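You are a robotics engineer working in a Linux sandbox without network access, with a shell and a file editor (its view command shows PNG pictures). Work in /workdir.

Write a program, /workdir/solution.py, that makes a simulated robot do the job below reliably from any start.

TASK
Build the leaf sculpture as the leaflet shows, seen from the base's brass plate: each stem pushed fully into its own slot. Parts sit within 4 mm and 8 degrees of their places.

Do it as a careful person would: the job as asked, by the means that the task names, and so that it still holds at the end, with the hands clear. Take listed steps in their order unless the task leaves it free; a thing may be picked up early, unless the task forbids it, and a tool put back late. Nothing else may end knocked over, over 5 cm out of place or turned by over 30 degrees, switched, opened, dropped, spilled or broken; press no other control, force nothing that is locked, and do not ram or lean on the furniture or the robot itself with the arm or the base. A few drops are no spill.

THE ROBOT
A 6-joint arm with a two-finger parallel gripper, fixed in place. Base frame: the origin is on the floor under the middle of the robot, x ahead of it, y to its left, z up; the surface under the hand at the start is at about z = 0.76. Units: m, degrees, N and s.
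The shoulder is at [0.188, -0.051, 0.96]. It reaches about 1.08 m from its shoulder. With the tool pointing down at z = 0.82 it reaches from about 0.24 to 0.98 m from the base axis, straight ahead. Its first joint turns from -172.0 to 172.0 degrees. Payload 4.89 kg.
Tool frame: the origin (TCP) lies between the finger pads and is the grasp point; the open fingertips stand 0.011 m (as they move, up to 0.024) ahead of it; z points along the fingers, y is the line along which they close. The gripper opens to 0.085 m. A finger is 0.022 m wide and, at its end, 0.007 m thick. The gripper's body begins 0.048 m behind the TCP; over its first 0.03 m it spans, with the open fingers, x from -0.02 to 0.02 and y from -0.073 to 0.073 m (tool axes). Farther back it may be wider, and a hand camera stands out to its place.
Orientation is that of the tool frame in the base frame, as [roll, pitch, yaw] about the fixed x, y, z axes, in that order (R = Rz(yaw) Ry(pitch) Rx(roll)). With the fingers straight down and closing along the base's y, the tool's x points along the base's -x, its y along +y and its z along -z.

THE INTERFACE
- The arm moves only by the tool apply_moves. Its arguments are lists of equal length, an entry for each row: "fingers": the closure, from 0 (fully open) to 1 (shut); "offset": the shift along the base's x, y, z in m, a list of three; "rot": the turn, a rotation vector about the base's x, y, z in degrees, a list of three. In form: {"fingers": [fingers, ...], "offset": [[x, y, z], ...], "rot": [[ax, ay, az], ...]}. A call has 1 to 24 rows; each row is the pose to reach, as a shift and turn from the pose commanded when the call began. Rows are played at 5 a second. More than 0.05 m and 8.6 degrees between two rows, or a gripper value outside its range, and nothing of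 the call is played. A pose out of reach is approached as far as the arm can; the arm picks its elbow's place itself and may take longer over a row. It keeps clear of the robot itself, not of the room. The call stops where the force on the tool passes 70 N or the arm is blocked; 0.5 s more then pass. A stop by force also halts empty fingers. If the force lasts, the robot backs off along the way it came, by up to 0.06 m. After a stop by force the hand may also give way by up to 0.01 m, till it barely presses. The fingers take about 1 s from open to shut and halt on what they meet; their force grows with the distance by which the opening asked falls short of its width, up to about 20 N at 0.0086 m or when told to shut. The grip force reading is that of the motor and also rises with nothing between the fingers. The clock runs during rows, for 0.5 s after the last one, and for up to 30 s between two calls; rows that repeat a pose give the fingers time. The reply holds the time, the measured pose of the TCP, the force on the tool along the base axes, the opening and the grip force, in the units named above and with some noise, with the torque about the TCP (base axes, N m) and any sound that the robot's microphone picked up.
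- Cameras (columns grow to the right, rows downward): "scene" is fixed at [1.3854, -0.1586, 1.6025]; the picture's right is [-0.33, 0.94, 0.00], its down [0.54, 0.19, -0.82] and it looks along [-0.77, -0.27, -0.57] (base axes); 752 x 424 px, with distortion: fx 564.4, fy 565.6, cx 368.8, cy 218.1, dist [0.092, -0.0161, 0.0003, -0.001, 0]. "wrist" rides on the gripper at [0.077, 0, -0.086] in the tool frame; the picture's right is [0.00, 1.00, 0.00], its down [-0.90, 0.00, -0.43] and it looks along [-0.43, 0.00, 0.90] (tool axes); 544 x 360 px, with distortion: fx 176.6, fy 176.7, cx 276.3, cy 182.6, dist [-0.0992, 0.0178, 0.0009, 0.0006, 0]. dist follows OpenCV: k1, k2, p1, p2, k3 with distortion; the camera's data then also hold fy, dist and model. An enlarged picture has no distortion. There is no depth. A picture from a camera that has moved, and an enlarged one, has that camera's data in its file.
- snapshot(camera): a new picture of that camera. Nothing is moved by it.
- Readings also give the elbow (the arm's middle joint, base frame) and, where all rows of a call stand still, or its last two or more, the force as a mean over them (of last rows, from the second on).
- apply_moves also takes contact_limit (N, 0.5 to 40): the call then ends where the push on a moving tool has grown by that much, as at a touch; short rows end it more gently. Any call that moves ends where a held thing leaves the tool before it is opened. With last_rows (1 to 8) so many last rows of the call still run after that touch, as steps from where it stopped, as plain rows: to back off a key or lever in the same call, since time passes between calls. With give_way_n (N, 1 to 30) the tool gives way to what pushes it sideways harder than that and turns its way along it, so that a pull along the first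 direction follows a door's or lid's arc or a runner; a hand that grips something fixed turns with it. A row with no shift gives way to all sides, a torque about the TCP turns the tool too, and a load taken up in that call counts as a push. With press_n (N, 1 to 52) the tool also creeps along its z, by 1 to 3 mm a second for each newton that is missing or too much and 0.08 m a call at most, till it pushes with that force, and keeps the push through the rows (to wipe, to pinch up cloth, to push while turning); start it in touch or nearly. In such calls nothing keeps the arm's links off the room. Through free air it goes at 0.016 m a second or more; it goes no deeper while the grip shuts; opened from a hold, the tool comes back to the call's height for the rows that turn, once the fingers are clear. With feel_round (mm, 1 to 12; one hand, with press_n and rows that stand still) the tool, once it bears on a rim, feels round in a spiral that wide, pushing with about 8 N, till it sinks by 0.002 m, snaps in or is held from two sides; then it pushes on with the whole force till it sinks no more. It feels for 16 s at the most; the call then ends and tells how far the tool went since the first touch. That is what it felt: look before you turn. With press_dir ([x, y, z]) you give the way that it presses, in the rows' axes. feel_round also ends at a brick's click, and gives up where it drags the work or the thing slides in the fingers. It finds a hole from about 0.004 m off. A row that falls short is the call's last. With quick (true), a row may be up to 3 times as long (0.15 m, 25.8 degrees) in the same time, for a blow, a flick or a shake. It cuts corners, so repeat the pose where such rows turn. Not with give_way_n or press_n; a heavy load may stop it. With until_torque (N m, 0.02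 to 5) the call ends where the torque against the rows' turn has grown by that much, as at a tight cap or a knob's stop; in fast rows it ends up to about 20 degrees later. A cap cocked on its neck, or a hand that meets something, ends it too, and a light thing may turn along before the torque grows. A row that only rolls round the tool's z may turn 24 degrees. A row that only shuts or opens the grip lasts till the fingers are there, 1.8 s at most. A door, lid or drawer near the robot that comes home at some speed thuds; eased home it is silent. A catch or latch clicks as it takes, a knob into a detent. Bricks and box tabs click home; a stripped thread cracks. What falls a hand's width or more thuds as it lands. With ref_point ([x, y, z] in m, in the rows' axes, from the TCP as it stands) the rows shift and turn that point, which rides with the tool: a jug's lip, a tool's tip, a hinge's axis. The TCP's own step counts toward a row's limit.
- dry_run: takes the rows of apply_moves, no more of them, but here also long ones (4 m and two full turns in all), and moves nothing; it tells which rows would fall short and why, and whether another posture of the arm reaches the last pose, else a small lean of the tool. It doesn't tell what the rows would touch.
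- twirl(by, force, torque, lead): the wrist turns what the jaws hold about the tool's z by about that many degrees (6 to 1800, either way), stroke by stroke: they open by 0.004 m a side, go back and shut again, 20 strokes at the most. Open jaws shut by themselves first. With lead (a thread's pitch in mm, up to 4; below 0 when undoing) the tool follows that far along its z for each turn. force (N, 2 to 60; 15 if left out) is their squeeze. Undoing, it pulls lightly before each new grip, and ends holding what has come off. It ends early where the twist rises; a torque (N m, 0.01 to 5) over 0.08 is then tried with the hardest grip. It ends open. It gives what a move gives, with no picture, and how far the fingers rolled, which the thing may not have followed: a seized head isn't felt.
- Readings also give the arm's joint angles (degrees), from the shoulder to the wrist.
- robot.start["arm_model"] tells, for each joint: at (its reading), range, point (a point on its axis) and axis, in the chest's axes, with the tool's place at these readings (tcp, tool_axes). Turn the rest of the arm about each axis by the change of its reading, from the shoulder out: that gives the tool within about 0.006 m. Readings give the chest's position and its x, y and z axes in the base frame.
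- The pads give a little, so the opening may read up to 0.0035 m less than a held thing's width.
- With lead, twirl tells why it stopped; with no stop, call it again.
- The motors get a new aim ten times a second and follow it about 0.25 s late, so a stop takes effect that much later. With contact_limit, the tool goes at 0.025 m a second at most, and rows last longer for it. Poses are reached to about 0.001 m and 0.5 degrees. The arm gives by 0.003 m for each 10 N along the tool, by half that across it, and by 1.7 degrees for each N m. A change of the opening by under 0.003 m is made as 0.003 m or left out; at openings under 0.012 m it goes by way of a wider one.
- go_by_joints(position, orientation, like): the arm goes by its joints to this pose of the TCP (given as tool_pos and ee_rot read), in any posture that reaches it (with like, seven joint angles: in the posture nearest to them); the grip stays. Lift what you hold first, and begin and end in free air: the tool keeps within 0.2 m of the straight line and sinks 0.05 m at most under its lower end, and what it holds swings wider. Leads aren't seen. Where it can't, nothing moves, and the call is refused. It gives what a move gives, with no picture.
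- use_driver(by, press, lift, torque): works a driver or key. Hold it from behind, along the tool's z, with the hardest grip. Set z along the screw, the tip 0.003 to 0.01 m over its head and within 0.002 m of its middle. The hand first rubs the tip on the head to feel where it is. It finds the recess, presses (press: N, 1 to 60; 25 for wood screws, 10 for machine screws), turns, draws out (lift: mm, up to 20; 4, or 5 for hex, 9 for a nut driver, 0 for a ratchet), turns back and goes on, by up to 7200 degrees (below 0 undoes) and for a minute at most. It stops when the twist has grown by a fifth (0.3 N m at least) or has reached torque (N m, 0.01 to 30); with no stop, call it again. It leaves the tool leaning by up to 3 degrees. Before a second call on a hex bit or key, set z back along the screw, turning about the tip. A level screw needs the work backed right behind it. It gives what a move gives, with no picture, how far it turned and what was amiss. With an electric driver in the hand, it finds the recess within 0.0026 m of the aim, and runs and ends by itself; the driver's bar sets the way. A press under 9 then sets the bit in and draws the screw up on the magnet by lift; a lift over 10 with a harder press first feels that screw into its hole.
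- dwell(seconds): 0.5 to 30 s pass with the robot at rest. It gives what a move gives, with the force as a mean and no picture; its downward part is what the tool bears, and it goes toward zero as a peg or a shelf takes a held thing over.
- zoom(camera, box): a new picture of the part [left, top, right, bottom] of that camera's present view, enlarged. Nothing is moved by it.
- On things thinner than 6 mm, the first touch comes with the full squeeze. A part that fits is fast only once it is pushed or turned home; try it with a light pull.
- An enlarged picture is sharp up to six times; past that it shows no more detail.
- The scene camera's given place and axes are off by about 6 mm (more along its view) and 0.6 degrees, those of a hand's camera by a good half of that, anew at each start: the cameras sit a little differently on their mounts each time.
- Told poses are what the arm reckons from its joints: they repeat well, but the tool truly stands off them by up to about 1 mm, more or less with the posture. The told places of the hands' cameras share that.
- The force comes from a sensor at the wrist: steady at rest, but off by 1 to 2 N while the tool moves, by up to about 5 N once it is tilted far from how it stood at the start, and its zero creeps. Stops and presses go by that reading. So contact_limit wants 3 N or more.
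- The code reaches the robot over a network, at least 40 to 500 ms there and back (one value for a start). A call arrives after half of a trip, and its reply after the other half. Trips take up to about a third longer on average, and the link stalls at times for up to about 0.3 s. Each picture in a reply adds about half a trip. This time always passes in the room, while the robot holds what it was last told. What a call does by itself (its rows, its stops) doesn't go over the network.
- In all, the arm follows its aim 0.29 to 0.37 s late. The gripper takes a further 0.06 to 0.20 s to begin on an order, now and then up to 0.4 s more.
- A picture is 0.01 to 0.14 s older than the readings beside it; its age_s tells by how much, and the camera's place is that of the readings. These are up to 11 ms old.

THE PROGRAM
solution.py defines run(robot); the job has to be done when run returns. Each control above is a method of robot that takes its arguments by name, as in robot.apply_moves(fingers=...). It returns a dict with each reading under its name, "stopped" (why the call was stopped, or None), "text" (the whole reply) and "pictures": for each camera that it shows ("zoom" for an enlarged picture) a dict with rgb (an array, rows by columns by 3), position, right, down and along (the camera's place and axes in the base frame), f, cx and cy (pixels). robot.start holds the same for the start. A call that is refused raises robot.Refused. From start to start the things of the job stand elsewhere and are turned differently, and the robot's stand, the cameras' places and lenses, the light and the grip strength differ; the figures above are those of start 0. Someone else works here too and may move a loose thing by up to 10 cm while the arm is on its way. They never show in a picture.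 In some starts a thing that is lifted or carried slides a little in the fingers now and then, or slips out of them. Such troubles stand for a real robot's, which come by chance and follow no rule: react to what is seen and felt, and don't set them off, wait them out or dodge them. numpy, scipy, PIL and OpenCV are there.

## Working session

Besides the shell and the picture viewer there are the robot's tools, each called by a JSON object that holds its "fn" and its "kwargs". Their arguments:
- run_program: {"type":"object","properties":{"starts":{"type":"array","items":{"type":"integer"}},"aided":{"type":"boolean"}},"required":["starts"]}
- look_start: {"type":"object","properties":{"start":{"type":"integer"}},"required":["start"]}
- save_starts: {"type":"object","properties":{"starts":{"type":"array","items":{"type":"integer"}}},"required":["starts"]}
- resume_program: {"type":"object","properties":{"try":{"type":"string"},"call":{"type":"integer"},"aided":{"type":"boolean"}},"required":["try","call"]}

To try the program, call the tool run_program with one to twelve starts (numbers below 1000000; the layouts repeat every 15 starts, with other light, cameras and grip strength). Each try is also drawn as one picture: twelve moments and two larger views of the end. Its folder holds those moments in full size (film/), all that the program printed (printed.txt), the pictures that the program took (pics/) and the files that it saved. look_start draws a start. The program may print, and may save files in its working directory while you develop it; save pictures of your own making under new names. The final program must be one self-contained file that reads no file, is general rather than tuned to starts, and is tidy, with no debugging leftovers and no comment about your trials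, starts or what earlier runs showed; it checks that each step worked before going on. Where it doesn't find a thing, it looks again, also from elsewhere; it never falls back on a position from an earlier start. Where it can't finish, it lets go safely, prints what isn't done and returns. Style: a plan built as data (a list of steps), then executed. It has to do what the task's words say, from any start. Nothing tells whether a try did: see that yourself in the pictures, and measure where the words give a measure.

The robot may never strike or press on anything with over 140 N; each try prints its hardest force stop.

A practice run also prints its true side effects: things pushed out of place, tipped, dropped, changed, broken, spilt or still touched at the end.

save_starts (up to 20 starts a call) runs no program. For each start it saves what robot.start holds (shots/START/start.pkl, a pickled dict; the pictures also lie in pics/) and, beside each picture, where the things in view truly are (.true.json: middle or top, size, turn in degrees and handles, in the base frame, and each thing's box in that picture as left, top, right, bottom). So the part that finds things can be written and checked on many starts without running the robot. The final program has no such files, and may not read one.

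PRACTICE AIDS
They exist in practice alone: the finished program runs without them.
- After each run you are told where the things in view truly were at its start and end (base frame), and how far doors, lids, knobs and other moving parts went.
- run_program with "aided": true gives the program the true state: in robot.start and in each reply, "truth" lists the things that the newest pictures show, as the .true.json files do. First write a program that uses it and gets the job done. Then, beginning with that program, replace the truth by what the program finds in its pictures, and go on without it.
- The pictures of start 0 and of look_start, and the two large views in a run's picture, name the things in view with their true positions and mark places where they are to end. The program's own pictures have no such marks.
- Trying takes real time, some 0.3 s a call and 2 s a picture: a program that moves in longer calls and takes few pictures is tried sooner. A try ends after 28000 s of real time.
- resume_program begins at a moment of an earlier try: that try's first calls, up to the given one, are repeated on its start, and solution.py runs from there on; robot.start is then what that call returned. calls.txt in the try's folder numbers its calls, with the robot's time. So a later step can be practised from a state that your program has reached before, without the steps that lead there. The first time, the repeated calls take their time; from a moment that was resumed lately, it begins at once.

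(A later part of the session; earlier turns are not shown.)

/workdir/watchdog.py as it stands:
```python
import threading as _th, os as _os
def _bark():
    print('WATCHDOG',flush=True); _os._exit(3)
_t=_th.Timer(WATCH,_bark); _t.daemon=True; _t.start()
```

```bash
cd /workdir && sed -n 16,62p runs/017_start73/log.txt | grep -v 'stop stopped' | cut -c1-180; grep -A12 'MOVE short green' runs/017_start69/log.txt | head -30 | grep -v 'stop stopped'| cut -c1-180
```

```text
  92   78.2 MOVE short gold ('shank', 1, 2, -35, 1)  m 0.004 -> lay [0.373, -0.452, 0.768] cpu 1.5
  96  115.7    fit short gold rest True q0.62 n1 views [0.38, 0.62] foot [0.0, -0.2, -0.0] rot [-0.0, -0.4, 0.4] err[1.5, 0.4, 0.4] tilt 93/93
  98  121.7    feel False short of far [-0.7, -0.4, 0.2] low z 1.5 F [0.2, 1.4, 1.1]
  99  123.5    grip 0.0 -> 0.006 21.0
 102  125.4    fit short gold held True q0.46 n35 views [0.31, 0.4] foot [-0.1, -1.8, -0.1] rot [-1.3, -0.0, -0.5] err[1.6, 0.6, 1.0] tilt 94/93
 104  135.5    feel True short of far [0.2, -0.1, 2.4] low z 1.0 F [0.6, 1.5, 1.1]
 106  138.5    grip 0.018 -> 0.018 0.1
 109  140.7    fit short gold rest True q0.63 n1 views [0.36, 0.74] foot [0.1, -0.0, -0.2] rot [0.4, -0.1, 0.8] err[1.0, 0.0, 0.1] tilt 93/93
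 109  140.7 MOVE short gold ('shank', 1, 2, 45, 1)  m 0.004 -> SLOT [0.324, -0.552, 0.776] cpu 0.4
 112  146.0    fit short gold rest True q0.77 n1 views [0.56, 0.76] foot [0.1, 0.2, 0.3] rot [-0.4, 0.7, -0.5] err[0.5, -0.6, -0.4] tilt 93/93
 114  152.0    feel False short of far [-0.6, -0.2, 0.4] low z 0.7 F [0.2, -1.9, -2.1]
 115  154.1    grip 0.0 -> 0.006 21.9
 118  156.1    fit short gold held True q0.46 n35 views [0.26, 0.47] foot [0.6, -0.0, -0.1] rot [0.3, -0.8, 0.5] err[1.0, -0.0, 0.4] tilt 93/93
 122  163.2    reg 0.92 moved [-0.5, -0.5] views [[0.1, 0.4, -0.4], [0.0, -0.3, 0.3]] err[0.4, -0.9] yaw 146.8/147.0
 122  163.2    fit short gold held True q0.34 n35 views [0.32, 0.32] foot [0.1, -3.7, 1.4] rot [-12.7, -1.2, -9.5] err[-3.5, -6.7, 0.0] tilt 13/1
 122  163.2 PRINT short gold stem: held so, the stem can't be put into its hole
 124  174.5    feel False short of far [-0.1, -0.4, 0.7] low z 1.5 F [-0.6, 2.3, 2.1]
 126  177.5    grip 0.018 -> 0.018 0.0
 129  179.7    fit short gold rest True q0.76 n1 views [0.68, 0.66] foot [-1.6, 0.9, -2.4] rot [0.3, 1.9, -0.8] err[0.3, -0.4, -0.8] tilt 93/93
 129  179.7 MOVE short gold ('shank', 1, 2, 45, 1) G m 0.004 -> SLOT [0.324, -0.553, 0.776] cpu 0.3
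 132  183.0    fit short gold rest True q0.72 n1 views [0.5, 0.69] foot [0.3, -0.2, -0.1] rot [-0.4, -0.5, 0.1] err[0.3, -0.7, -0.9] tilt 93/93
 134  189.2    feel True short of far [0.1, -0.4, 1.8] low z -0.2 F [0.3, 2.3, 2.2]
 136  192.5    grip 0.0 -> 0.006 21.1
 139  194.6    fit short gold held True q0.48 n35 views [0.31, 0.47] foot [-1.2, -0.1, 0.1] rot [0.3, 1.2, -0.1] err[0.2, 0.2, -0.3] tilt 93/93
 143  201.6    reg 0.91 moved [-0.2, -0.0] views [[0.2, 0.3, -0.4], [-0.1, -0.3, 0.5]] err[0.2, -1.0] yaw 146.8/147.0
 143  201.6    fit short gold held True q0.34 n35 views [0.32, 0.31] foot [0.8, -3.5, 1.4] rot [-12.6, -1.4, -9.8] err[-4.3, -6.7, 0.4] tilt 13/1
 143  201.6 PRINT short gold stem: held so, the stem can't be put into its hole
 145  213.3    feel False short of far [-0.1, -0.2, 1.2] low z 1.8 F [0.3, -1.2, 1.8]
 147  216.4    grip 0.018 -> 0.018 0.0
 150  218.4    fit short gold rest True q0.78 n1 views [0.6, 0.76] foot [-3.3, 0.4, -5.0] rot [0.4, 2.7, 0.6] err[0.4, -0.2, -0.1] tilt 93/93
 150  218.4 MOVE short gold ('shank', 1, 2, 45, 1)  m 0.004 -> SLOT [0.324, -0.553, 0.776] cpu 0.3
 153  221.7    fit short gold rest True q0.77 n1 views [0.63, 0.74] foot [-0.3, -0.2, -0.3] rot [-0.4, 0.6, 0.1] err[0.1, -0.0, -0.2] tilt 93/93
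 155  227.7    feel False short of far [-0.6, -0.2, 0.2] low z 0.8 F [0.2, -1.2, -2.0]
 156  229.5    grip 0.0 -> 0.006 21.3
 159  231.5    fit short gold held True q0.45 n35 views [0.25, 0.47] foot [0.8, 0.4, -0.3] rot [1.9, -2.5, -1.0] err[2.3, 0.7, 1.2] tilt 91/93
 163  238.4    reg 0.92 moved [-0.0, -0.2] views [[0.1, 0.4, -0.7], [-0.1, -0.3, 0.5]] err[0.1, -1.2] yaw 146.8/147.0
 163  238.4    fit short gold held True q0.33 n35 views [0.31, 0.32] foot [0.3, -2.3, 1.2] rot [-6.2, -0.5, -8.6] err[0.7, -2.6, 1.1] tilt 6/3
 167  243.4    reg 0.87 moved [0.1, -0.0] views [[0.0, 0.3, -0.6], [-0.1, -0.3, 0.4]] err[0.2, -1.2] yaw 146.8/147.0
 167  243.4    fit short gold held True q0.42 n35 views [0.32, 0.37] foot [-0.3, 2.7, -0.7] rot [8.5, -0.3, 6.0] err[4.3, 1.5, 0.3] tilt 9/5
 169  251.0    feel False short of far [-0.1, -0.2, -0.0] low z 47.3 F [1.2, 1.5, -1.0]
 170  252.7    feel True short of far [0.3, 0.5, 9.4] low z 37.7 F [3.0, 2.0, -4.0]
 172  252.7    reg 0.79 moved [-0.2, -0.5] views [[-0.0, 0.2, -0.4], [0.1, -0.1, 0.0]] err[0.0, -1.7] yaw 146.8/147.0
 172  252.7    fit short gold held False q0.22 n35 views [0.14, 0.17] foot [0.0, 0.0, 0.0] rot [0.0, 0.0, 0.0] err[3.9, 0.7, -1.1] tilt 0/5
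 172  252.7 PRINT short gold stem: the stem can't be made out in the fingers
 386  424.7 MOVE short green ('flange', 0.009, 2, 0, 1) G m 0.004 -> lay [0.346, -0.586, 0.768] cpu 2.4
 389  433.5    fit short green rest True q0.70 n1 views [0.61, 0.66] foot [2.4, 1.9, -0.1] rot [0.9, -1.0, 0.5] err[-1.8, 0.2, -1.3] tilt 92/93
 391  439.0    feel True short of far [0.3, -0.9, 3.7] low z 8.9 F [0.1, -0.8, 0.6]
 393  442.3    grip 0.0 -> 0.004 23.4
 396  444.1    fit short green held True q0.49 n35 views [0.38, 0.45] foot [0.7, 0.4, 0.7] rot [0.3, -1.1, 0.7] err[-1.5, -1.0, -1.2] tilt 92/93
 398  454.6    feel False short of far [0.4, 0.0, 0.4] low z 9.1 F [-0.1, 0.0, 1.1]
 400  457.5    grip 0.016 -> 0.0161 0.1
 403  459.5    fit short green rest True q0.72 n1 views [0.75, 0.49] foot [-2.7, -1.5, 0.8] rot [-0.2, 1.0, 0.8] err[0.6, 0.4, 1.0] tilt 93/93
 403  459.5 MOVE short green ('shank', 1, 2, 45, 1)  m 0.004 -> SLOT [0.061, -0.57, 0.776] cpu 0.5
 406  465.0    fit short green rest True q0.74 n1 views [0.72, 0.29] foot [0.1, 0.5, 0.6] rot [0.2, -0.4, -1.0] err[1.0, 0.9, 0.6] tilt 93/93
 408  470.7    feel False short of far [0.1, -0.1, -0.4] low z 1.1 F [-1.3, -1.1, 0.0]
 409  472.4    grip 0.0 -> 0.0059 25.0
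 412  474.3    fit short green held True q0.43 n35 views [0.32, 0.28] foot [-0.9, -0.7, 0.3] rot [-0.6, 0.5, -0.3] err[0.9, 1.7, 1.7] tilt 94/93
 417  482.5    reg 0.88 moved [0.4, -0.5] views [[-0.2, 0.6, -0.5], [0.1, -0.4, 0.1]] err[-0.2, 0.8] yaw -162.6/-163.0
 417  482.5    fit short green held True q0.49 n35 views [0.32, 0.48] foot [0.5, 1.2, -0.5] rot [0.5, 0.0, 0.2] err[0.5, 0.8, 0.4] tilt 9/9
 421  486.2    reg 0.88 moved [-0.1, -0.1] views [[-0.1, 0.6, -0.5], [0.1, -0.6, 0.2]] err[-0.3, 0.7] yaw -162.5/-163.0
 421  486.2    fit short green held True q0.50 n35 views [0.32, 0.49] foot [0.3, 0.2, -0.1] rot [-0.1, 0.2, -0.3] err[-0.1, 0.3, 0.2] tilt 8/8
 423  490.9    feel False short of far [27.7, -1.6, 47.1] low z 93.2 F [-1.5, -0.6, 0.3]
 424  492.0    feel False short of far [27.7, -1.6, 66.1] low z 93.2 F [-1.6, -0.4, -0.1]
 427  492.0    reg 0.87 moved [0.1, -0.1] views [[-0.2, 0.6, -0.5], [0.2, -0.6, 0.1]] err[-0.2, 0.6] yaw -162.6/-163.0
 427  492.0    fit short green held True q0.50 n35 views [0.32, 0.49] foot [-0.3, 0.2, -0.0] rot [0.0, 0.0, 0.3] err[0.0, -0.2, 0.1] tilt 8/8
```

```bash
cd /workdir; ls; cat mk.sh; wc -l src/*
```

```text
__pycache__
body.py
collect.py
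dev.py
hooks.py
lib0.py
mj.py
mk.sh
mm.py
mock.py
mont.py
pics
probe.py
runs
shots
solution.py
src
start0
t_cal.py
t_cal2.py
t_col.py
t_col2.py
t_find.py
t_map.py
t_pat.py
t_plan.py
t_plan2.py
t_ref.py
t_show.py
t_show2.py
t_st.py
t_stuck.py
v
watchdog.py
#!/bin/bash
cd /workdir
if [ "$1" = final ]; then cat src/[a-y]*.py > solution.py
else (echo "WATCH=${1:-3000}"; echo 'import os; os.environ.update(OMP_NUM_THREADS="1",OPENBLAS_NUM_THREADS="1")'; cat watchdog.py src/[a-y]*.py; echo 'cv2.setNumThreads(1)'; cat hooks.py $2) > solution.py; fi
python3 -m py_compile solution.py && python3 -m pyflakes solution.py 2>/dev/null | head
   74 src/a_basics.py
   59 src/b_hand.py
  131 src/b_view.py
  172 src/c_arm.py
   72 src/d_fit.py
  204 src/e_boards.py
  310 src/f_stems.py
   82 src/g_map.py
   32 src/h_eyes.py
  225 src/i_space.py
  176 src/j_plan.py
  182 src/k_table.py
  203 src/l_work.py
   29 src/m_run.py
 1951 total
```

```bash
cd /workdir; cat src/a_basics.py src/b_hand.py src/b_view.py src/c_arm.py
```

```text
import copy
import itertools
from dataclasses import dataclass, replace
from functools import lru_cache

import cv2
import numpy as np
from scipy import ndimage
from scipy.optimize import least_squares
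from scipy.spatial import ConvexHull, cKDTree
from scipy.spatial.transform import Rotation

# ---------------------------------------------------------------------------
# Geometry. A pose is a 4 x 4 matrix; lengths are in m and angles in degrees.
# ---------------------------------------------------------------------------

EX, EY, UP = np.eye(3)


def unit(v):
    v = np.asarray(v, float)
    return v / np.linalg.norm(v, axis=-1, keepdims=True)


def heading(angle):
    return np.array([np.cos(np.radians(angle)), np.sin(np.radians(angle)), 0.0])


def bearing(v):
    return np.degrees(np.arctan2(v[1], v[0]))


def turn(axis, angle):
    return Rotation.from_rotvec(unit(axis) * angle, degrees=True).as_matrix()


def axes(z, x):
    """The rotation with this z axis whose x axis is nearest to x."""
    z = unit(z)
    x = unit(x - np.dot(x, z) * z)
    return np.column_stack([x, np.cross(z, x), z])


def pose(position=(0, 0, 0), rotation=np.eye(3)):
    t = np.eye(4)
    t[:3, :3], t[:3, 3] = rotation, position
    return t


def inverse(t):
    return pose(-t[:3, :3].T @ t[:3, 3], t[:3, :3].T)


def apply(t, points):
    return np.asarray(points, float) @ t[:3, :3].T + t[:3, 3]


def shifted(t, shift):
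    return pose(t[:3, 3] + shift, t[:3, :3])


def nudge(six):
    """The small motion with this shift and rotation vector (in radians)."""
    return pose(six[:3], cv2.Rodrigues(np.asarray(six[3:], float))[0])


def turn_between(a, b):
    return Rotation.from_matrix(b[:3, :3] @ a[:3, :3].T).as_rotvec(degrees=True)


def box(x, y, z):
    return np.array(list(itertools.product(x, y, z)), float)


# ---------------------------------------------------------------------------
# The hand, as convex parts in the tool frame
# ---------------------------------------------------------------------------

PAD_HALF_WIDTH = 0.011


def fingertip(opening):
    """How far the fingertips stand ahead of the TCP."""
    return -0.0325 + np.sqrt(0.057 ** 2 - (opening / 2 - 0.006) ** 2)


def finger_parts(opening):
    """Pad, finger and linkage on the +y side."""
    h, t, share = opening / 2, fingertip(opening), opening / 0.085
    knuckle_y, knuckle_z = 0.064 + 0.006 * share, -0.064 - 0.022 * share
    ankle = [(h, t - 0.037), (h + 0.015, t - 0.037), (h + 0.035, t - 0.046)]
    links = [(h, t - 0.055), (h + 0.038, t - 0.052), (knuckle_y, knuckle_z),
             (knuckle_y, knuckle_z - 0.01), (0.04, -0.1), (0.004, -0.1)]
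    return [box((-0.011, 0.011), (h, h + 0.007), (t - 0.038, t)),
            box((-0.009, 0.009), (h, h + 0.0145), (t - 0.045, t - 0.006)),
            np.array([(x, y, z) for x in (-0.0135, 0.0135) for y, z in ankle + links[:2]]),
            np.array([(x, y, z) for x in (-0.0195, 0.0195) for y, z in links])]


def body_parts():
    """Palm, housing, cable box, camera and the camera's strut."""
    rim = [0.042 * heading(a)[:2] for a in range(0, 360, 45)]
    lens = box(*[(-0.015, 0.015)] * 3) @ turn(EY, -25.5).T + [0.082, 0, -0.0985]
    return [box((-0.02, 0.02), (-0.03, 0.03), (-0.1, -0.048)),
            np.array([(x, y, z) for x, y in rim for z in (-0.2, -0.1)]),
            box((-0.054, -0.028), (-0.018, 0.018), (-0.124, -0.084)),
            lens,
            np.vstack([box((0.03,), (-0.007, 0.007), (-0.128, -0.112)),
                       box((0.075,), (-0.007, 0.007), (-0.112, -0.096))])]


class Solid:
    """Convex parts, for the distance of points from them."""

    def __init__(self, parts):
        faces = [np.unique(ConvexHull(part).equations.round(6), axis=0) for part in parts]
        self.corners = np.vstack(parts)
        self.faces = np.vstack(faces).astype(np.float32)
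        self.firsts = np.cumsum([0] + [len(f) for f in faces[:-1]])

    def distance(self, points):
        """At most the true distance; below zero inside."""
        over = self.faces[:, :3] @ np.asarray(points, np.float32).T + self.faces[:, 3:]
        return np.min([part.max(0) for part in np.split(over, self.firsts[1:])], axis=0)


@lru_cache(maxsize=None)
def hand_solids(opening):
    """The fingers on the +y side, and the rest of the hand."""
    parts = finger_parts(opening)
    return Solid(parts[:2]), Solid(parts[2:] + body_parts())


# ---------------------------------------------------------------------------
# Pictures
# ---------------------------------------------------------------------------

def told_pose(picture):
    columns = np.column_stack([picture[k] for k in ("right", "down", "along")])
    return pose(picture["position"], Rotation.from_matrix(columns).as_matrix())


class Camera:
    """One of the robot's cameras, with the error of its told pose."""

    OVERLAP = 0.93

    def __init__(self, name, picture):
        self.name, self.first = name, picture
        self.size = np.array(picture["rgb"].shape[1::-1], float)
        self.error = np.eye(4)
        self.table_colour = None

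    def windows(self, told, points, zoom):
        """The boxes that cover these points when enlarged, for zoom calls."""
        local = apply(inverse(told @ self.error), points).reshape(-1, 3)
        flat = np.clip(local[:, :2] / np.maximum(local[:, 2:], 1e-3), -1.6, 1.6)
        r2 = (flat ** 2).sum(1, keepdims=True)
        k1, k2 = self.first["dist"][:2]
        pixels = [self.first["cx"], self.first["cy"]] + self.first["f"] * flat * (1 + k1 * r2 + k2 * r2 * r2)
        pixels = np.clip(pixels, 0, self.size)
        low, high, tile = pixels.min(0), pixels.max(0), self.size / zoom
        counts = np.ceil((high - low) / (tile * self.OVERLAP) - 0.15).clip(1)
        boxes = []
        for index in itertools.product(*map(np.arange, counts)):
            middle = (low + high) / 2 + (index - (counts - 1) / 2) * tile * self.OVERLAP
            if len(pixels) < 20 or np.all(abs(pixels - middle) < tile / 2, axis=1).mean() > 0.03:
                boxes.append(self.window(middle, zoom))
        return boxes

    def window(self, middle, zoom):
        half = self.size / zoom / 2
        middle = np.clip(middle, half, self.size - half)
        return [round(float(k), 2) for k in (*(middle - half), *(middle + half))]


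class View:
    """Enlarged pictures from one place, joined into one that is free of distortion."""

    def __init__(self, camera, pictures):
        self.camera, self.told, self.shades = camera, told_pose(pictures[-1]), None
        self.f = float(np.median([p["f"] for p in pictures]))
        ends = np.array([(np.array([(0, 0), p["rgb"].shape[1::-1]]) - [p["cx"], p["cy"]]) * self.f / p["f"]
                         for p in pictures])
        self.centre = -ends[:, 0].min(0)
        self.size = tuple(int(round(k)) for k in ends[:, 1].max(0) + self.centre)
        self.rgb = np.zeros((*self.size[::-1], 3), np.uint8)
        self.clear = np.zeros(self.size[::-1], np.uint8)
        for p, (corner, _) in zip(pictures, ends):
            warp = np.column_stack([np.eye(2) * self.f / p["f"], corner + self.centre])
            tile = cv2.warpAffine(p["rgb"], warp, self.size, flags=cv2.INTER_CUBIC, borderMode=cv2.BORDER_REPLICATE)
            filled = cv2.warpAffine(np.ones(p["rgb"].shape[:2], np.uint8), warp, self.size, flags=cv2.INTER_NEAREST)
            shared = (filled & self.clear) > 0
            if shared.sum() > 500:
                gain = np.median((self.rgb[shared] + 1.0) / (tile[shared] + 1.0))
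                tile = cv2.convertScaleAbs(tile, alpha=gain)
            np.copyto(self.rgb, tile, where=(self.clear == 0)[..., None])
            self.clear |= filled

    def cover(self, parts, margin=0.0):
        """1 where these convex parts, grown by the margin, stand in the picture."""
        mask = np.zeros_like(self.clear)
        for part in parts:
            pixels, depth = self.project(part)
            if depth.min() > 0.005:
                outline = cv2.convexHull(np.clip(pixels, -2e4, 2e4).round().astype(np.int32))
                cv2.fillConvexPoly(mask, outline, 1)
                cv2.polylines(mask, [outline], True, 1, int(min(2 * margin * self.f / depth.mean(), 200)) + 1)
        return mask

    def hide(self, parts, margin):
        self.clear &= 1 - self.cover(parts, margin)

    @property
    def pose(self):
        return self.told @ self.camera.error

    @property
    def lens(self):
        return np.array([[self.f, 0, self.centre[0]], [0, self.f, self.centre[1]], [0, 0, 1]])

    def project(self, points):
        """Pixels and depths of points."""
        local = apply(inverse(self.pose), points)
        depth = np.maximum(local[..., 2], 1e-3)
        return self.centre + self.f * local[..., :2] / depth[..., None], depth

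    def shows(self, pixels):
        u, v = np.round(np.moveaxis(pixels, -1, 0)).astype(int)
        inside = (u >= 0) & (v >= 0) & (u < self.size[0]) & (v < self.size[1])
        return inside & (self.clear[v * inside, u * inside] > 0)

    def on_plane(self, image, chart, z):
        """An image of this view as it falls on the level plane at z."""
        world = inverse(self.pose)
        corner = apply(world, [*chart.corner, z])
        warp = self.lens @ np.column_stack([world[:3, :2] * chart.step, corner])
        return cv2.warpPerspective(image, warp, chart.size,
                                   flags=cv2.INTER_LINEAR | cv2.WARP_INVERSE_MAP)


class Chart:
    """A grid of square cells over the base frame's x and y that takes in some points."""

    def __init__(self, points, margin, step):
        points = np.atleast_2d(points)[:, :2]
        self.corner, self.step = points.min(0) - margin, step
        self.size = tuple(int(k / step) + 1 for k in np.ptp(points, axis=0) + 2 * margin)

    def cells(self, points):
        return (np.asarray(points)[..., :2] - self.corner) / self.step

    def places(self, cells):
        return self.corner + np.asarray(cells) * self.step


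def sample(image, pixels):
    """The image's values between its pixels."""
    flat = np.asarray(pixels, np.float32).reshape(-1, 2)
    padded = np.resize(flat, (-(-len(flat) // 1024), 1024, 2))
    values = cv2.remap(image, padded, None, cv2.INTER_LINEAR, borderMode=cv2.BORDER_REPLICATE)
    return values.reshape(-1, *image.shape[2:])[:len(flat)].reshape(*pixels.shape[:-1], *image.shape[2:])


# ---------------------------------------------------------------------------
# The arm
# ---------------------------------------------------------------------------

class Kinematics:
    """Closed-form joints of the six-joint arm, elbow up and wrist not flipped."""

    def __init__(self, start):
        model = start["arm_model"]
        real = [k for k, axis in enumerate(model["axis"]) if np.any(axis)]
        point = np.array(model["point"])[real]
        across, last = np.array(model["axis"])[[real[1], real[5]]]
        self.limits = np.array(model["range"])[real]
        self.origin = np.array(start["chest position"]) + point[0]

        def flat(v):
            return np.linalg.norm(v - across * (v @ across))

        self.upper, self.fore = flat(point[2] - point[1]), flat(point[3] - point[2])
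        self.side = (point[4] - point[0]) @ across
        self.reach = (np.array(model["tcp"]) - point[4]) @ last
        self.link = np.linalg.norm(np.array(model["tcp"]) - self.reach * last - point[4])

    def solve(self, tool):
        """The joints for a pose of the tool, or None where it is out of reach."""
        x, z = tool[:3, 0], tool[:3, 2]
        centre = tool[:3, 3] - self.reach * z - self.origin
        radius = np.hypot(centre[0], centre[1])
        if radius < self.side + 0.03:
            return None
        swing = bearing(centre) - np.degrees(np.arcsin(self.side / radius))
        out, across = heading(swing), heading(swing + 90)
        link = unit(np.cross(z, across))
        wrist = centre - self.link * link
        r, h = wrist @ out, wrist[2]
        cosine = (r * r + h * h - self.upper ** 2 - self.fore ** 2) / (2 * self.upper * self.fore)
        if abs(cosine) > 1:
            return None
        elbow = np.arccos(cosine)
        lift = np.arctan2(r, h) - np.arctan2(self.fore * np.sin(elbow), self.upper + self.fore * cosine)
        pitch = np.arctan2(-link[2], link @ out)
        yaw = np.arccos(np.clip(z @ across, -1, 1))
        roll = np.arctan2(np.cross(-link, x) @ z, -link @ x)
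        return np.array([swing, *np.degrees([lift, elbow, lift + elbow - pitch, yaw, roll])])

    def joints(self, tool):
        """As solve, but only for a posture that is well within the arm's range."""
        q = self.solve(tool)
        if q is None or np.any(q < self.limits[:, 0] + 4) or np.any(q > self.limits[:, 1] - 4):
            return None
        return q if 14 < q[2] < 150 and 20 < q[4] < 160 and 0 < q[3] < 225 else None

    def nearby(self, tool, yaws=(0,), partner=np.eye(4)):
        """This pose, or one that is a little nearer, farther or turned, that is in reach with its partner."""
        out = unit((tool[:3, 3] - self.origin) * [1, 1, 0])
        for shift, sign, yaw in itertools.product(np.arange(0, 0.3, 0.015), (-1, 1), yaws):
            trial = pose(tool[:3, 3] + sign * shift * out, turn(UP, yaw) @ tool[:3, :3])
            a, b = self.joints(trial), self.joints(trial @ partner)
            if a is not None and b is not None and abs(a - b).max() < 40:
                return trial
        return None

    def chain(self, q):
        """The places of shoulder, elbow and wrist joints, and the tool's pose."""
        out, across = heading(q[0]), heading(q[0] + 90)

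        def leaning(angle):
            return out * np.sin(np.radians(angle)) + UP * np.cos(np.radians(angle))

        elbow = self.origin + self.upper * leaning(q[1])
        wrist = elbow + self.fore * leaning(q[1] + q[2])
        link = leaning(q[1] + q[2] - q[3] + 90)
        centre = wrist + self.side * across + self.link * link
        z = turn(-link, q[4] - 90) @ np.cross(across, link)
        places = np.array([self.origin + self.side * across, elbow + self.side * across, elbow,
                           wrist, wrist + self.side * across, centre])
        return places, pose(centre + self.reach * z, axes(z, turn(z, q[5]) @ -link))


class Blocked(Exception):
    """A step went otherwise than planned."""


class Arm:
    ROW_SHIFT, ROW_TURN, ROWS, FULL_OPENING = 0.045, 8.0, 24, 0.085

    def __init__(self, robot):
        self.robot, self.reading = robot, robot.start
        self.kinematics = Kinematics(robot.start)
        self.closure = 0.0

    @property
    def pose(self):
        rotation = Rotation.from_euler("xyz", self.reading["ee_rot"], degrees=True)
        return pose(self.reading["tool_pos"], rotation.as_matrix())

    @property
    def opening(self):
        return self.reading["grip_width"]

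    @property
    def force(self):
        return np.array(self.reading["ft_force"])

    def parts(self):
        """Convex solids round the hand and the links, as they stand."""
        fingers = [part * [1, side, 1] for part in finger_parts(max(self.opening, 0)) for side in (1, -1)]
        places, cube = self.kinematics.chain(self.kinematics.solve(self.pose))[0], box(*[(-0.055, 0.055)] * 3)
        links = [np.vstack([a + cube, b + cube]) for a, b in zip(places, places[1:])]
        return [apply(self.pose, part) for part in fingers + body_parts()], links

    def set_opening(self, opening):
        """Choose the opening that the next rows will ask for."""
        self.closure = float(np.clip(1 - opening / self.FULL_OPENING, 0, 1))

    def rows_between(self, a, b, pace=1.0):
        """Poses from a to b: in a straight line, turning as the joints would."""
        qa, qb = self.kinematics.solve(a), self.kinematics.solve(b)
        whole = turn_between(a, b)
        by_joints = qa is not None and qb is not None and max(np.linalg.norm(whole), abs(qa[5] - qb[5])) > 25
        shift = b[:3, 3] - a[:3, 3]
        angle = max(np.linalg.norm(whole), abs(qa[5] - qb[5] - qa[0] + qb[0]) if by_joints else 0)
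        count = int(max(np.linalg.norm(shift) / self.ROW_SHIFT, angle / self.ROW_TURN) / pace) + 1
        for _ in range(6):
            rows = []
            for t in np.arange(1, count) / count:
                if by_joints:
                    rotation = self.kinematics.chain(qa + (qb - qa) * t)[1][:3, :3]
                else:
                    rotation = Rotation.from_rotvec(whole * t, degrees=True).as_matrix() @ a[:3, :3]
                rows.append(pose(a[:3, 3] + shift * t, rotation))
            rows.append(b)
            widest = max(np.linalg.norm(turn_between(p, q)) for p, q in zip([a] + rows, rows))
            if widest <= self.ROW_TURN * pace:
                return rows
            count += 1 + int(count * min(widest / (self.ROW_TURN * pace) - 1, 0.5))
        raise Blocked("no smooth way between two poses")

    def play(self, rows, **options):
        """Go through these poses; tells why the arm stopped short, or None."""
        origin = self.pose
        for first in range(0, len(rows), self.ROWS):
            part = rows[first:first + self.ROWS]
            self.reading = self.robot.apply_moves(
                fingers=[self.closure] * len(part),
                offset=[(row[:3, 3] - origin[:3, 3]).tolist() for row in part],
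                rot=[turn_between(origin, row).tolist() for row in part], **options)
            if self.reading["stopped"]:
                return self.reading["stopped"]
            origin = part[-1]
        return None

    def through(self, stations, pace=1.0):
        """Go through free air by way of these poses and come to rest."""
        rows = []
        for a, b in zip([self.pose] + stations, stations):
            if not np.allclose(a, b, atol=1e-4):
                rows += self.rows_between(a, b, pace) + [b]
        stop = self.play(rows)
        if stop:
            raise Blocked(stop)

    def feel(self, near, far, limit):
        """Go to one pose and creep on to the other, but stop at a touch; tells whether there was one."""
        rows = self.rows_between(self.pose, near, 0.15) + self.rows_between(near, far, 0.025)
        return self.play(rows + rows[-1:], contact_limit=limit) is not None

    def grip(self, opening):
        self.set_opening(opening)
        self.play([self.pose] * 2)
```

```bash
cd /workdir; cat src/d_fit.py src/e_boards.py
```

```text
# ---------------------------------------------------------------------------
# Fitting the outlines of known things to the edges in pictures
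# ---------------------------------------------------------------------------

class Edges:
    """Points of a thing's outline, each with the edge found beside it in one view."""

    STEPS = np.linspace(-1.25, 1.25, 31)

    def __init__(self, thing, view, reach):
        self.thing, self.view = thing, view
        points, normals, marks = thing.outline(view)
        pixels, depth = view.project(apply(thing.pose, points))
        span = np.maximum(reach * view.f / depth, 2.5)
        lines = pixels[:, None] + (span[:, None] * self.STEPS)[..., None] * normals[:, None]
        seen = view.shows(lines[:, ::5]).all(1)
        self.points, self.normals, self.scale = points[seen], normals[seen], depth[seen] / view.f
        self.marks, self.found, self.weight = marks[seen], pixels[seen], np.zeros(seen.sum())
        if seen.any():
            strength, trust = thing.contrast(view, lines[seen], marks[seen])
            strength = ndimage.gaussian_filter1d(strength, 1.0, axis=1)
            between = (self.STEPS[1:] + self.STEPS[:-1]) / 2
            rows, peak = np.arange(len(strength)), (strength * trust * np.exp(-0.4 * between ** 2)).argmax(1)
            near = np.clip(peak[:, None] + np.arange(-3, 4), 0, len(between) - 1)
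            mass = np.maximum(strength[rows[:, None], near] - 0.4 * strength[rows, peak, None], 0) + 1e-9
            offset = (mass * between[near]).sum(1) / mass.sum(1)
            self.found = self.found + (offset * span[seen])[:, None] * self.normals
            self.weight = trust[rows, peak] * (abs(offset) < 1.05)

    def misses(self):
        """How far each point lies from its edge, in m."""
        pixels = self.view.project(apply(self.thing.pose, self.points))[0]
        return ((pixels - self.found) * self.normals).sum(1) * self.scale

    def hits(self, within):
        return self.weight * (abs(self.misses()) < within + 0.5 * self.scale)


def settle(pairs, place, spread, reaches):
    """Find the x for place(x) that lays the things' outlines on their edges.

    pairs are (thing, view); x is held near zero to about spread; the edges are sought within each
    of the reaches in turn.
    """
    spread = np.asarray(spread, float)
    x = np.zeros(len(spread))
    for reach in reaches:
        place(x)
        edges = [Edges(thing, view, reach) for thing, view in pairs]

        def misses(y):
            place(y)
            return np.concatenate([e.misses() for e in edges])

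        miss = misses(x)
        slope = np.column_stack([(misses(x + 1e-5 * e) - miss) / 1e-5 for e in np.eye(len(x))])
        pixel = np.concatenate([e.scale for e in edges])
        weight = np.concatenate([e.weight for e in edges]) / (0.0004 ** 2 + pixel ** 2 + (reach / 4) ** 2)
        step = np.zeros(len(x))
        for share in (1.0, 0.5, 0.33, 0.25, 0.25):
            w = weight / (1 + ((miss + slope @ step) / (share * reach + pixel / 2)) ** 2) ** 2
            step = -np.linalg.solve(slope.T @ (w[:, None] * slope) + np.diag(spread ** -2.0),
                                    slope.T @ (w * miss) + x / spread ** 2)
        x = x + step
    place(x)
    return x


def ramp(value, low, high):
    return np.clip((value - low) / (high - low), 0, 1)


# ---------------------------------------------------------------------------
# The sculpture's base and the packing block
# ---------------------------------------------------------------------------

TABLE = 0.76


def rectangle(half, spacing):
    """Points along a level rectangle, clear of its corners, and the way round at each."""
    corners = np.array([(1, -1, 0), (1, 1, 0), (-1, 1, 0), (-1, -1, 0), (1, -1, 0)]) * [*half, 0]
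    points, ways = [], []
    for a, b in zip(corners, corners[1:]):
        shares = np.linspace(0.2, 0.8, 3) if spacing is None else \
            np.linspace(0.04, 0.96, int(np.linalg.norm(b - a) / spacing))
        points += [a + (b - a) * t for t in shares]
        ways += [unit(b - a)] * len(shares)
    return np.array(points), np.array(ways)


class Board:
    """A flat box with holes. Its frame is in the middle of its top, x along the holes' long sides."""

    def __init__(self, size, holes, hole_size, pale):
        self.size, self.pose = np.array(size), None
        self.holes = np.array([(x, y, 0) for x, y in holes])
        self.top = TABLE + size[2]
        rim, ways = rectangle(np.array(hole_size) / 2, None)
        self.points = (self.holes[:, None] + rim).reshape(-1, 3)
        self.ways = np.tile(ways, (len(self.holes), 1))
        self.which = np.repeat(np.arange(len(self.holes)), len(rim))
        if pale:
            rim, ways = rectangle(self.size[:2] / 2, 0.015)
            self.points, self.ways = np.vstack([self.points, rim]), np.vstack([self.ways, -ways])
            self.which = np.append(self.which, [-1] * len(rim))
        self.filled = set()

    def corners(self, margin=0.0):
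        x, y, z = self.size
        return apply(self.pose, box((-x / 2 - margin, x / 2 + margin), (-y / 2 - margin, y / 2 + margin), (-z, 0)))

    def hides(self, eye, points):
        """Which of these points lie behind it, seen from the eye."""
        eye, points = apply(inverse(self.pose), eye), apply(inverse(self.pose), points)
        low, high = self.size * [-0.5, -0.5, -1], self.size * [0.5, 0.5, 0]
        ends = (np.array([low, high])[:, None] - eye) / (points - eye + 1e-12)
        return ends.min(0).max(1) < np.minimum(ends.max(0).min(1), 1)

    def outline(self, view):
        """Points of the rims, the pictured way from dark to light at each, and their holes' numbers."""
        open_ = ~np.isin(self.which, list(self.filled))
        points = self.points[open_]
        a, b = (view.project(apply(self.pose, p))[0] for p in (points, points + 0.001 * self.ways[open_]))
        return points, unit((b - a)[:, ::-1] * [-1, 1] + 1e-9), self.which[open_]

    @staticmethod
    def contrast(view, lines, which):
        light = sample(view.rgb, lines).astype(np.float32) @ np.float32([0.2, 0.4, 0.4]) + 15
        rise = ndimage.uniform_filter1d(np.diff(np.log(light), axis=1), 9, axis=1, mode="constant") * 9
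        return np.diff(light, axis=1), ramp(rise, 0.05, np.where(which < 0, 0.2, 0.4)[:, None])

    def match(self, spots, tolerance=0.004):
        """The pose that lays most holes on these spots, and about how many."""
        best = (0, None)
        if len(spots) < 2:
            return best
        tree, seen, holes = cKDTree(spots), spots @ [1, 1j], self.holes[:, :2] @ [1, 1j]
        gaps = seen[None] - seen[:, None]
        for one, other in itertools.combinations(holes, 2):
            a, b = np.nonzero(abs(abs(gaps) - abs(other - one)) < tolerance)
            if len(a) and 0.06 < abs(other - one) < 0.135:
                spin = np.exp(1j * np.angle(gaps[a, b] / (other - one)))
                middle = (seen[a] + seen[b]) / 2 - spin * (one + other) / 2
                laid = middle[:, None] + spin[:, None] * holes
                misses = tree.query(np.stack([laid.real, laid.imag], -1))[0]
                scores = np.exp(-(misses / (1.5 * tolerance)) ** 2).sum(1)
                k = scores.argmax()
                if scores[k] > best[0]:
                    best = scores[k], pose([middle[k].real, middle[k].imag, self.top],
                                           turn(UP, np.degrees(np.angle(spin[k]))))
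        return best

    def trace(self, views):
        """The pose near its last one at which these views show a pale rectangle of its size."""
        chart = Chart(self.pose[:3, 3], 0.36, 0.003)
        pale = np.zeros(chart.size[::-1], np.float32)
        for view in views:
            r, _, b = np.moveaxis(np.log((view.rgb + np.float32(8)) / (view.camera.table_colour + 8)), -1, 0)
            pale += view.on_plane((ramp(b - r, 0.1, 0.3) * ramp(b, -0.3, 0) - 0.5) * view.clear, chart, self.top)
        cells = (np.indices((141, 141)).T - 70) * chart.step
        trials = []
        for angle in range(-60, 61, 2):
            rotation = turn(UP, angle) @ self.pose[:3, :3]
            outside = (abs(cells @ rotation[:2, :2]) - self.size[:2] / 2).max(2)
            pattern = np.float32(outside < 0) - (abs(outside - 0.0075) < 0.0075)
            _, score, _, cell = cv2.minMaxLoc(cv2.matchTemplate(pale, pattern, cv2.TM_CCORR))
            trials.append((score, pose([*chart.places(np.add(cell, 70)), self.top], rotation)))
        return max(trials, key=lambda trial: trial[0])[1]


def sculpture_base():
    """Its -y side, along the row of five slots, bears the plate; slot 0 is the leftmost from there."""
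    slots = [((k - 4) * 0.04, 0.012 if k % 2 else -0.012) for k in range(9)]
    return Board((0.38, 0.07, 0.032), slots, (0.0126, 0.0076), pale=True)


def packing_block():
    return Board((0.2, 0.2, 0.024), itertools.product((-0.065, 0, 0.065), repeat=2), (0.0136, 0.0086), pale=False)


def dark_spots(views, chart, z):
    """Where these views show small dark spots, taken to lie at the height z."""
    spots = [np.zeros((0, 2))]
    patch = np.ones((int(0.018 / chart.step) | 1,) * 2)
    circle = np.array([heading(a)[:2] for a in range(0, 360, 20)]) * 0.0135 / chart.step
    for view in views:
        light = view.on_plane(np.log(view.rgb[..., :2].mean(2, dtype=np.float32) + 12), chart, z)
        seen = cv2.erode(view.on_plane(view.clear * 255, chart, z), patch) > 250
        dark = cv2.GaussianBlur(cv2.morphologyEx(light, cv2.MORPH_BLACKHAT, patch), (0, 0), 0.002 / chart.step)
        cells = np.argwhere((dark == cv2.dilate(dark, patch)) & (dark > 0.2) & seen)[:, ::-1]
        if len(cells):
            ring = sample(light, cells[:, None] + circle)
            middle = sample(cv2.GaussianBlur(light, (0, 0), 0.0015 / chart.step), cells)
            alone = (ring.min(1) - middle > 0.15) & (np.ptp(ring, axis=1) < 0.8 * (np.median(ring, 1) - middle))
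            spots.append(chart.places(cells[alone]))
    return np.vstack(spots)


def slid(t, three):
    """A level pose, shifted in x and y and turned about its middle (in radians)."""
    return pose(t[:3, 3] + [*three[:2], 0], turn(UP, np.degrees(three[2])) @ t[:3, :3])


def agreement(thing, views, within):
    """How many points of its outline lie on edges in these views, and how many could be seen."""
    edges = [Edges(thing, view, 3 * within) for view in views]
    return sum(e.hits(within).sum() for e in edges), sum(len(e.weight) for e in edges)


def register(board, views, reaches, play):
    """Bring a board and these views into line; play is about how far the board may have shifted."""
    first, told = board.pose, [view.told for view in views]

    def place(x):
        board.pose = slid(first, x)
        for k, view in enumerate(views, 1):
            view.told = shifted(told[k - 1], x[3 * k:3 * k + 3])

    settle([(board, view) for view in views], place, [play, play, 4 * play] + [0.0005] * 3 * len(views), reaches)
    hits, seen = agreement(board, views, 0.0008)
    return hits / (seen + 5)


def sighted_holes(boards, view, within):
    """The numbers of the boards' holes that the view shows, and their pixels; it may be off by within."""
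    holes = np.vstack([apply(board.pose, board.holes) for board in boards])
    z = holes[:, 2].mean()
    spots = dark_spots([view], Chart(holes, within + 0.02, 0.0012), z)
    eye = view.pose[:3, 3]
    expected = (eye + (holes - eye) * (eye[2] - z) / (eye[2] - holes[:, 2:]))[:, :2]
    shifts = (spots[:, None] - expected).reshape(-1, 2)
    shifts = shifts[np.linalg.norm(shifts, axis=1) < within]
    if not len(shifts):
        return np.zeros(0, int), np.zeros((0, 2))
    misses, nearest = cKDTree(spots).query(expected + shifts[:, None])
    k = np.exp(-(misses / 0.008) ** 2).sum(1).argmax()
    paired = np.flatnonzero(misses[k] < 0.012)
    return paired, view.project(np.insert(spots[nearest[k, paired]], 2, z, axis=1))[0]


def calibrate(camera, boards, views, within, free):
    """Correct a camera's told pose from its views of the boards; with free, their poses too."""
    spread = np.array([0.01] * 3 + [0.02] * 3 + [0.01, 0.01, 0.05] * len(boards) * free)
    sightings = [sighted_holes(boards, view, within) for view in views]

    def placer():
        error, poses = camera.error, [board.pose for board in boards]

        def place(x):
            camera.error = error @ nudge(x[:6])
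            for k, board in enumerate(boards if free else ()):
                board.pose = slid(poses[k], x[6 + 3 * k:])
        return place

    def misses(x, place):
        place(x)
        holes = np.vstack([apply(board.pose, board.holes) for board in boards])
        return np.concatenate([x / spread] + [(view.project(holes[which])[0] - pixels).ravel()
                                              for view, (which, pixels) in zip(views, sightings)])

    place = placer()
    place(least_squares(misses, 0 * spread, x_scale=spread, loss="soft_l1", args=(place,)).x)
    for block in boards[1:] if free else ():
        square_up(block, views)
    settle(list(itertools.product(boards, views)), placer(), spread, (0.003, 0.002, 0.0015, 0.001, 0.001))


def square_up(block, views):
    """The block's pattern repeats each quarter turn, but its holes are oblong."""
    trials = []
    for block.pose in (block.pose, slid(block.pose, (0, 0, np.pi / 2))):
        trials.append((agreement(block, views, 0.0008)[0], block.pose))
    block.pose = max(trials, key=lambda trial: trial[0])[1]
```

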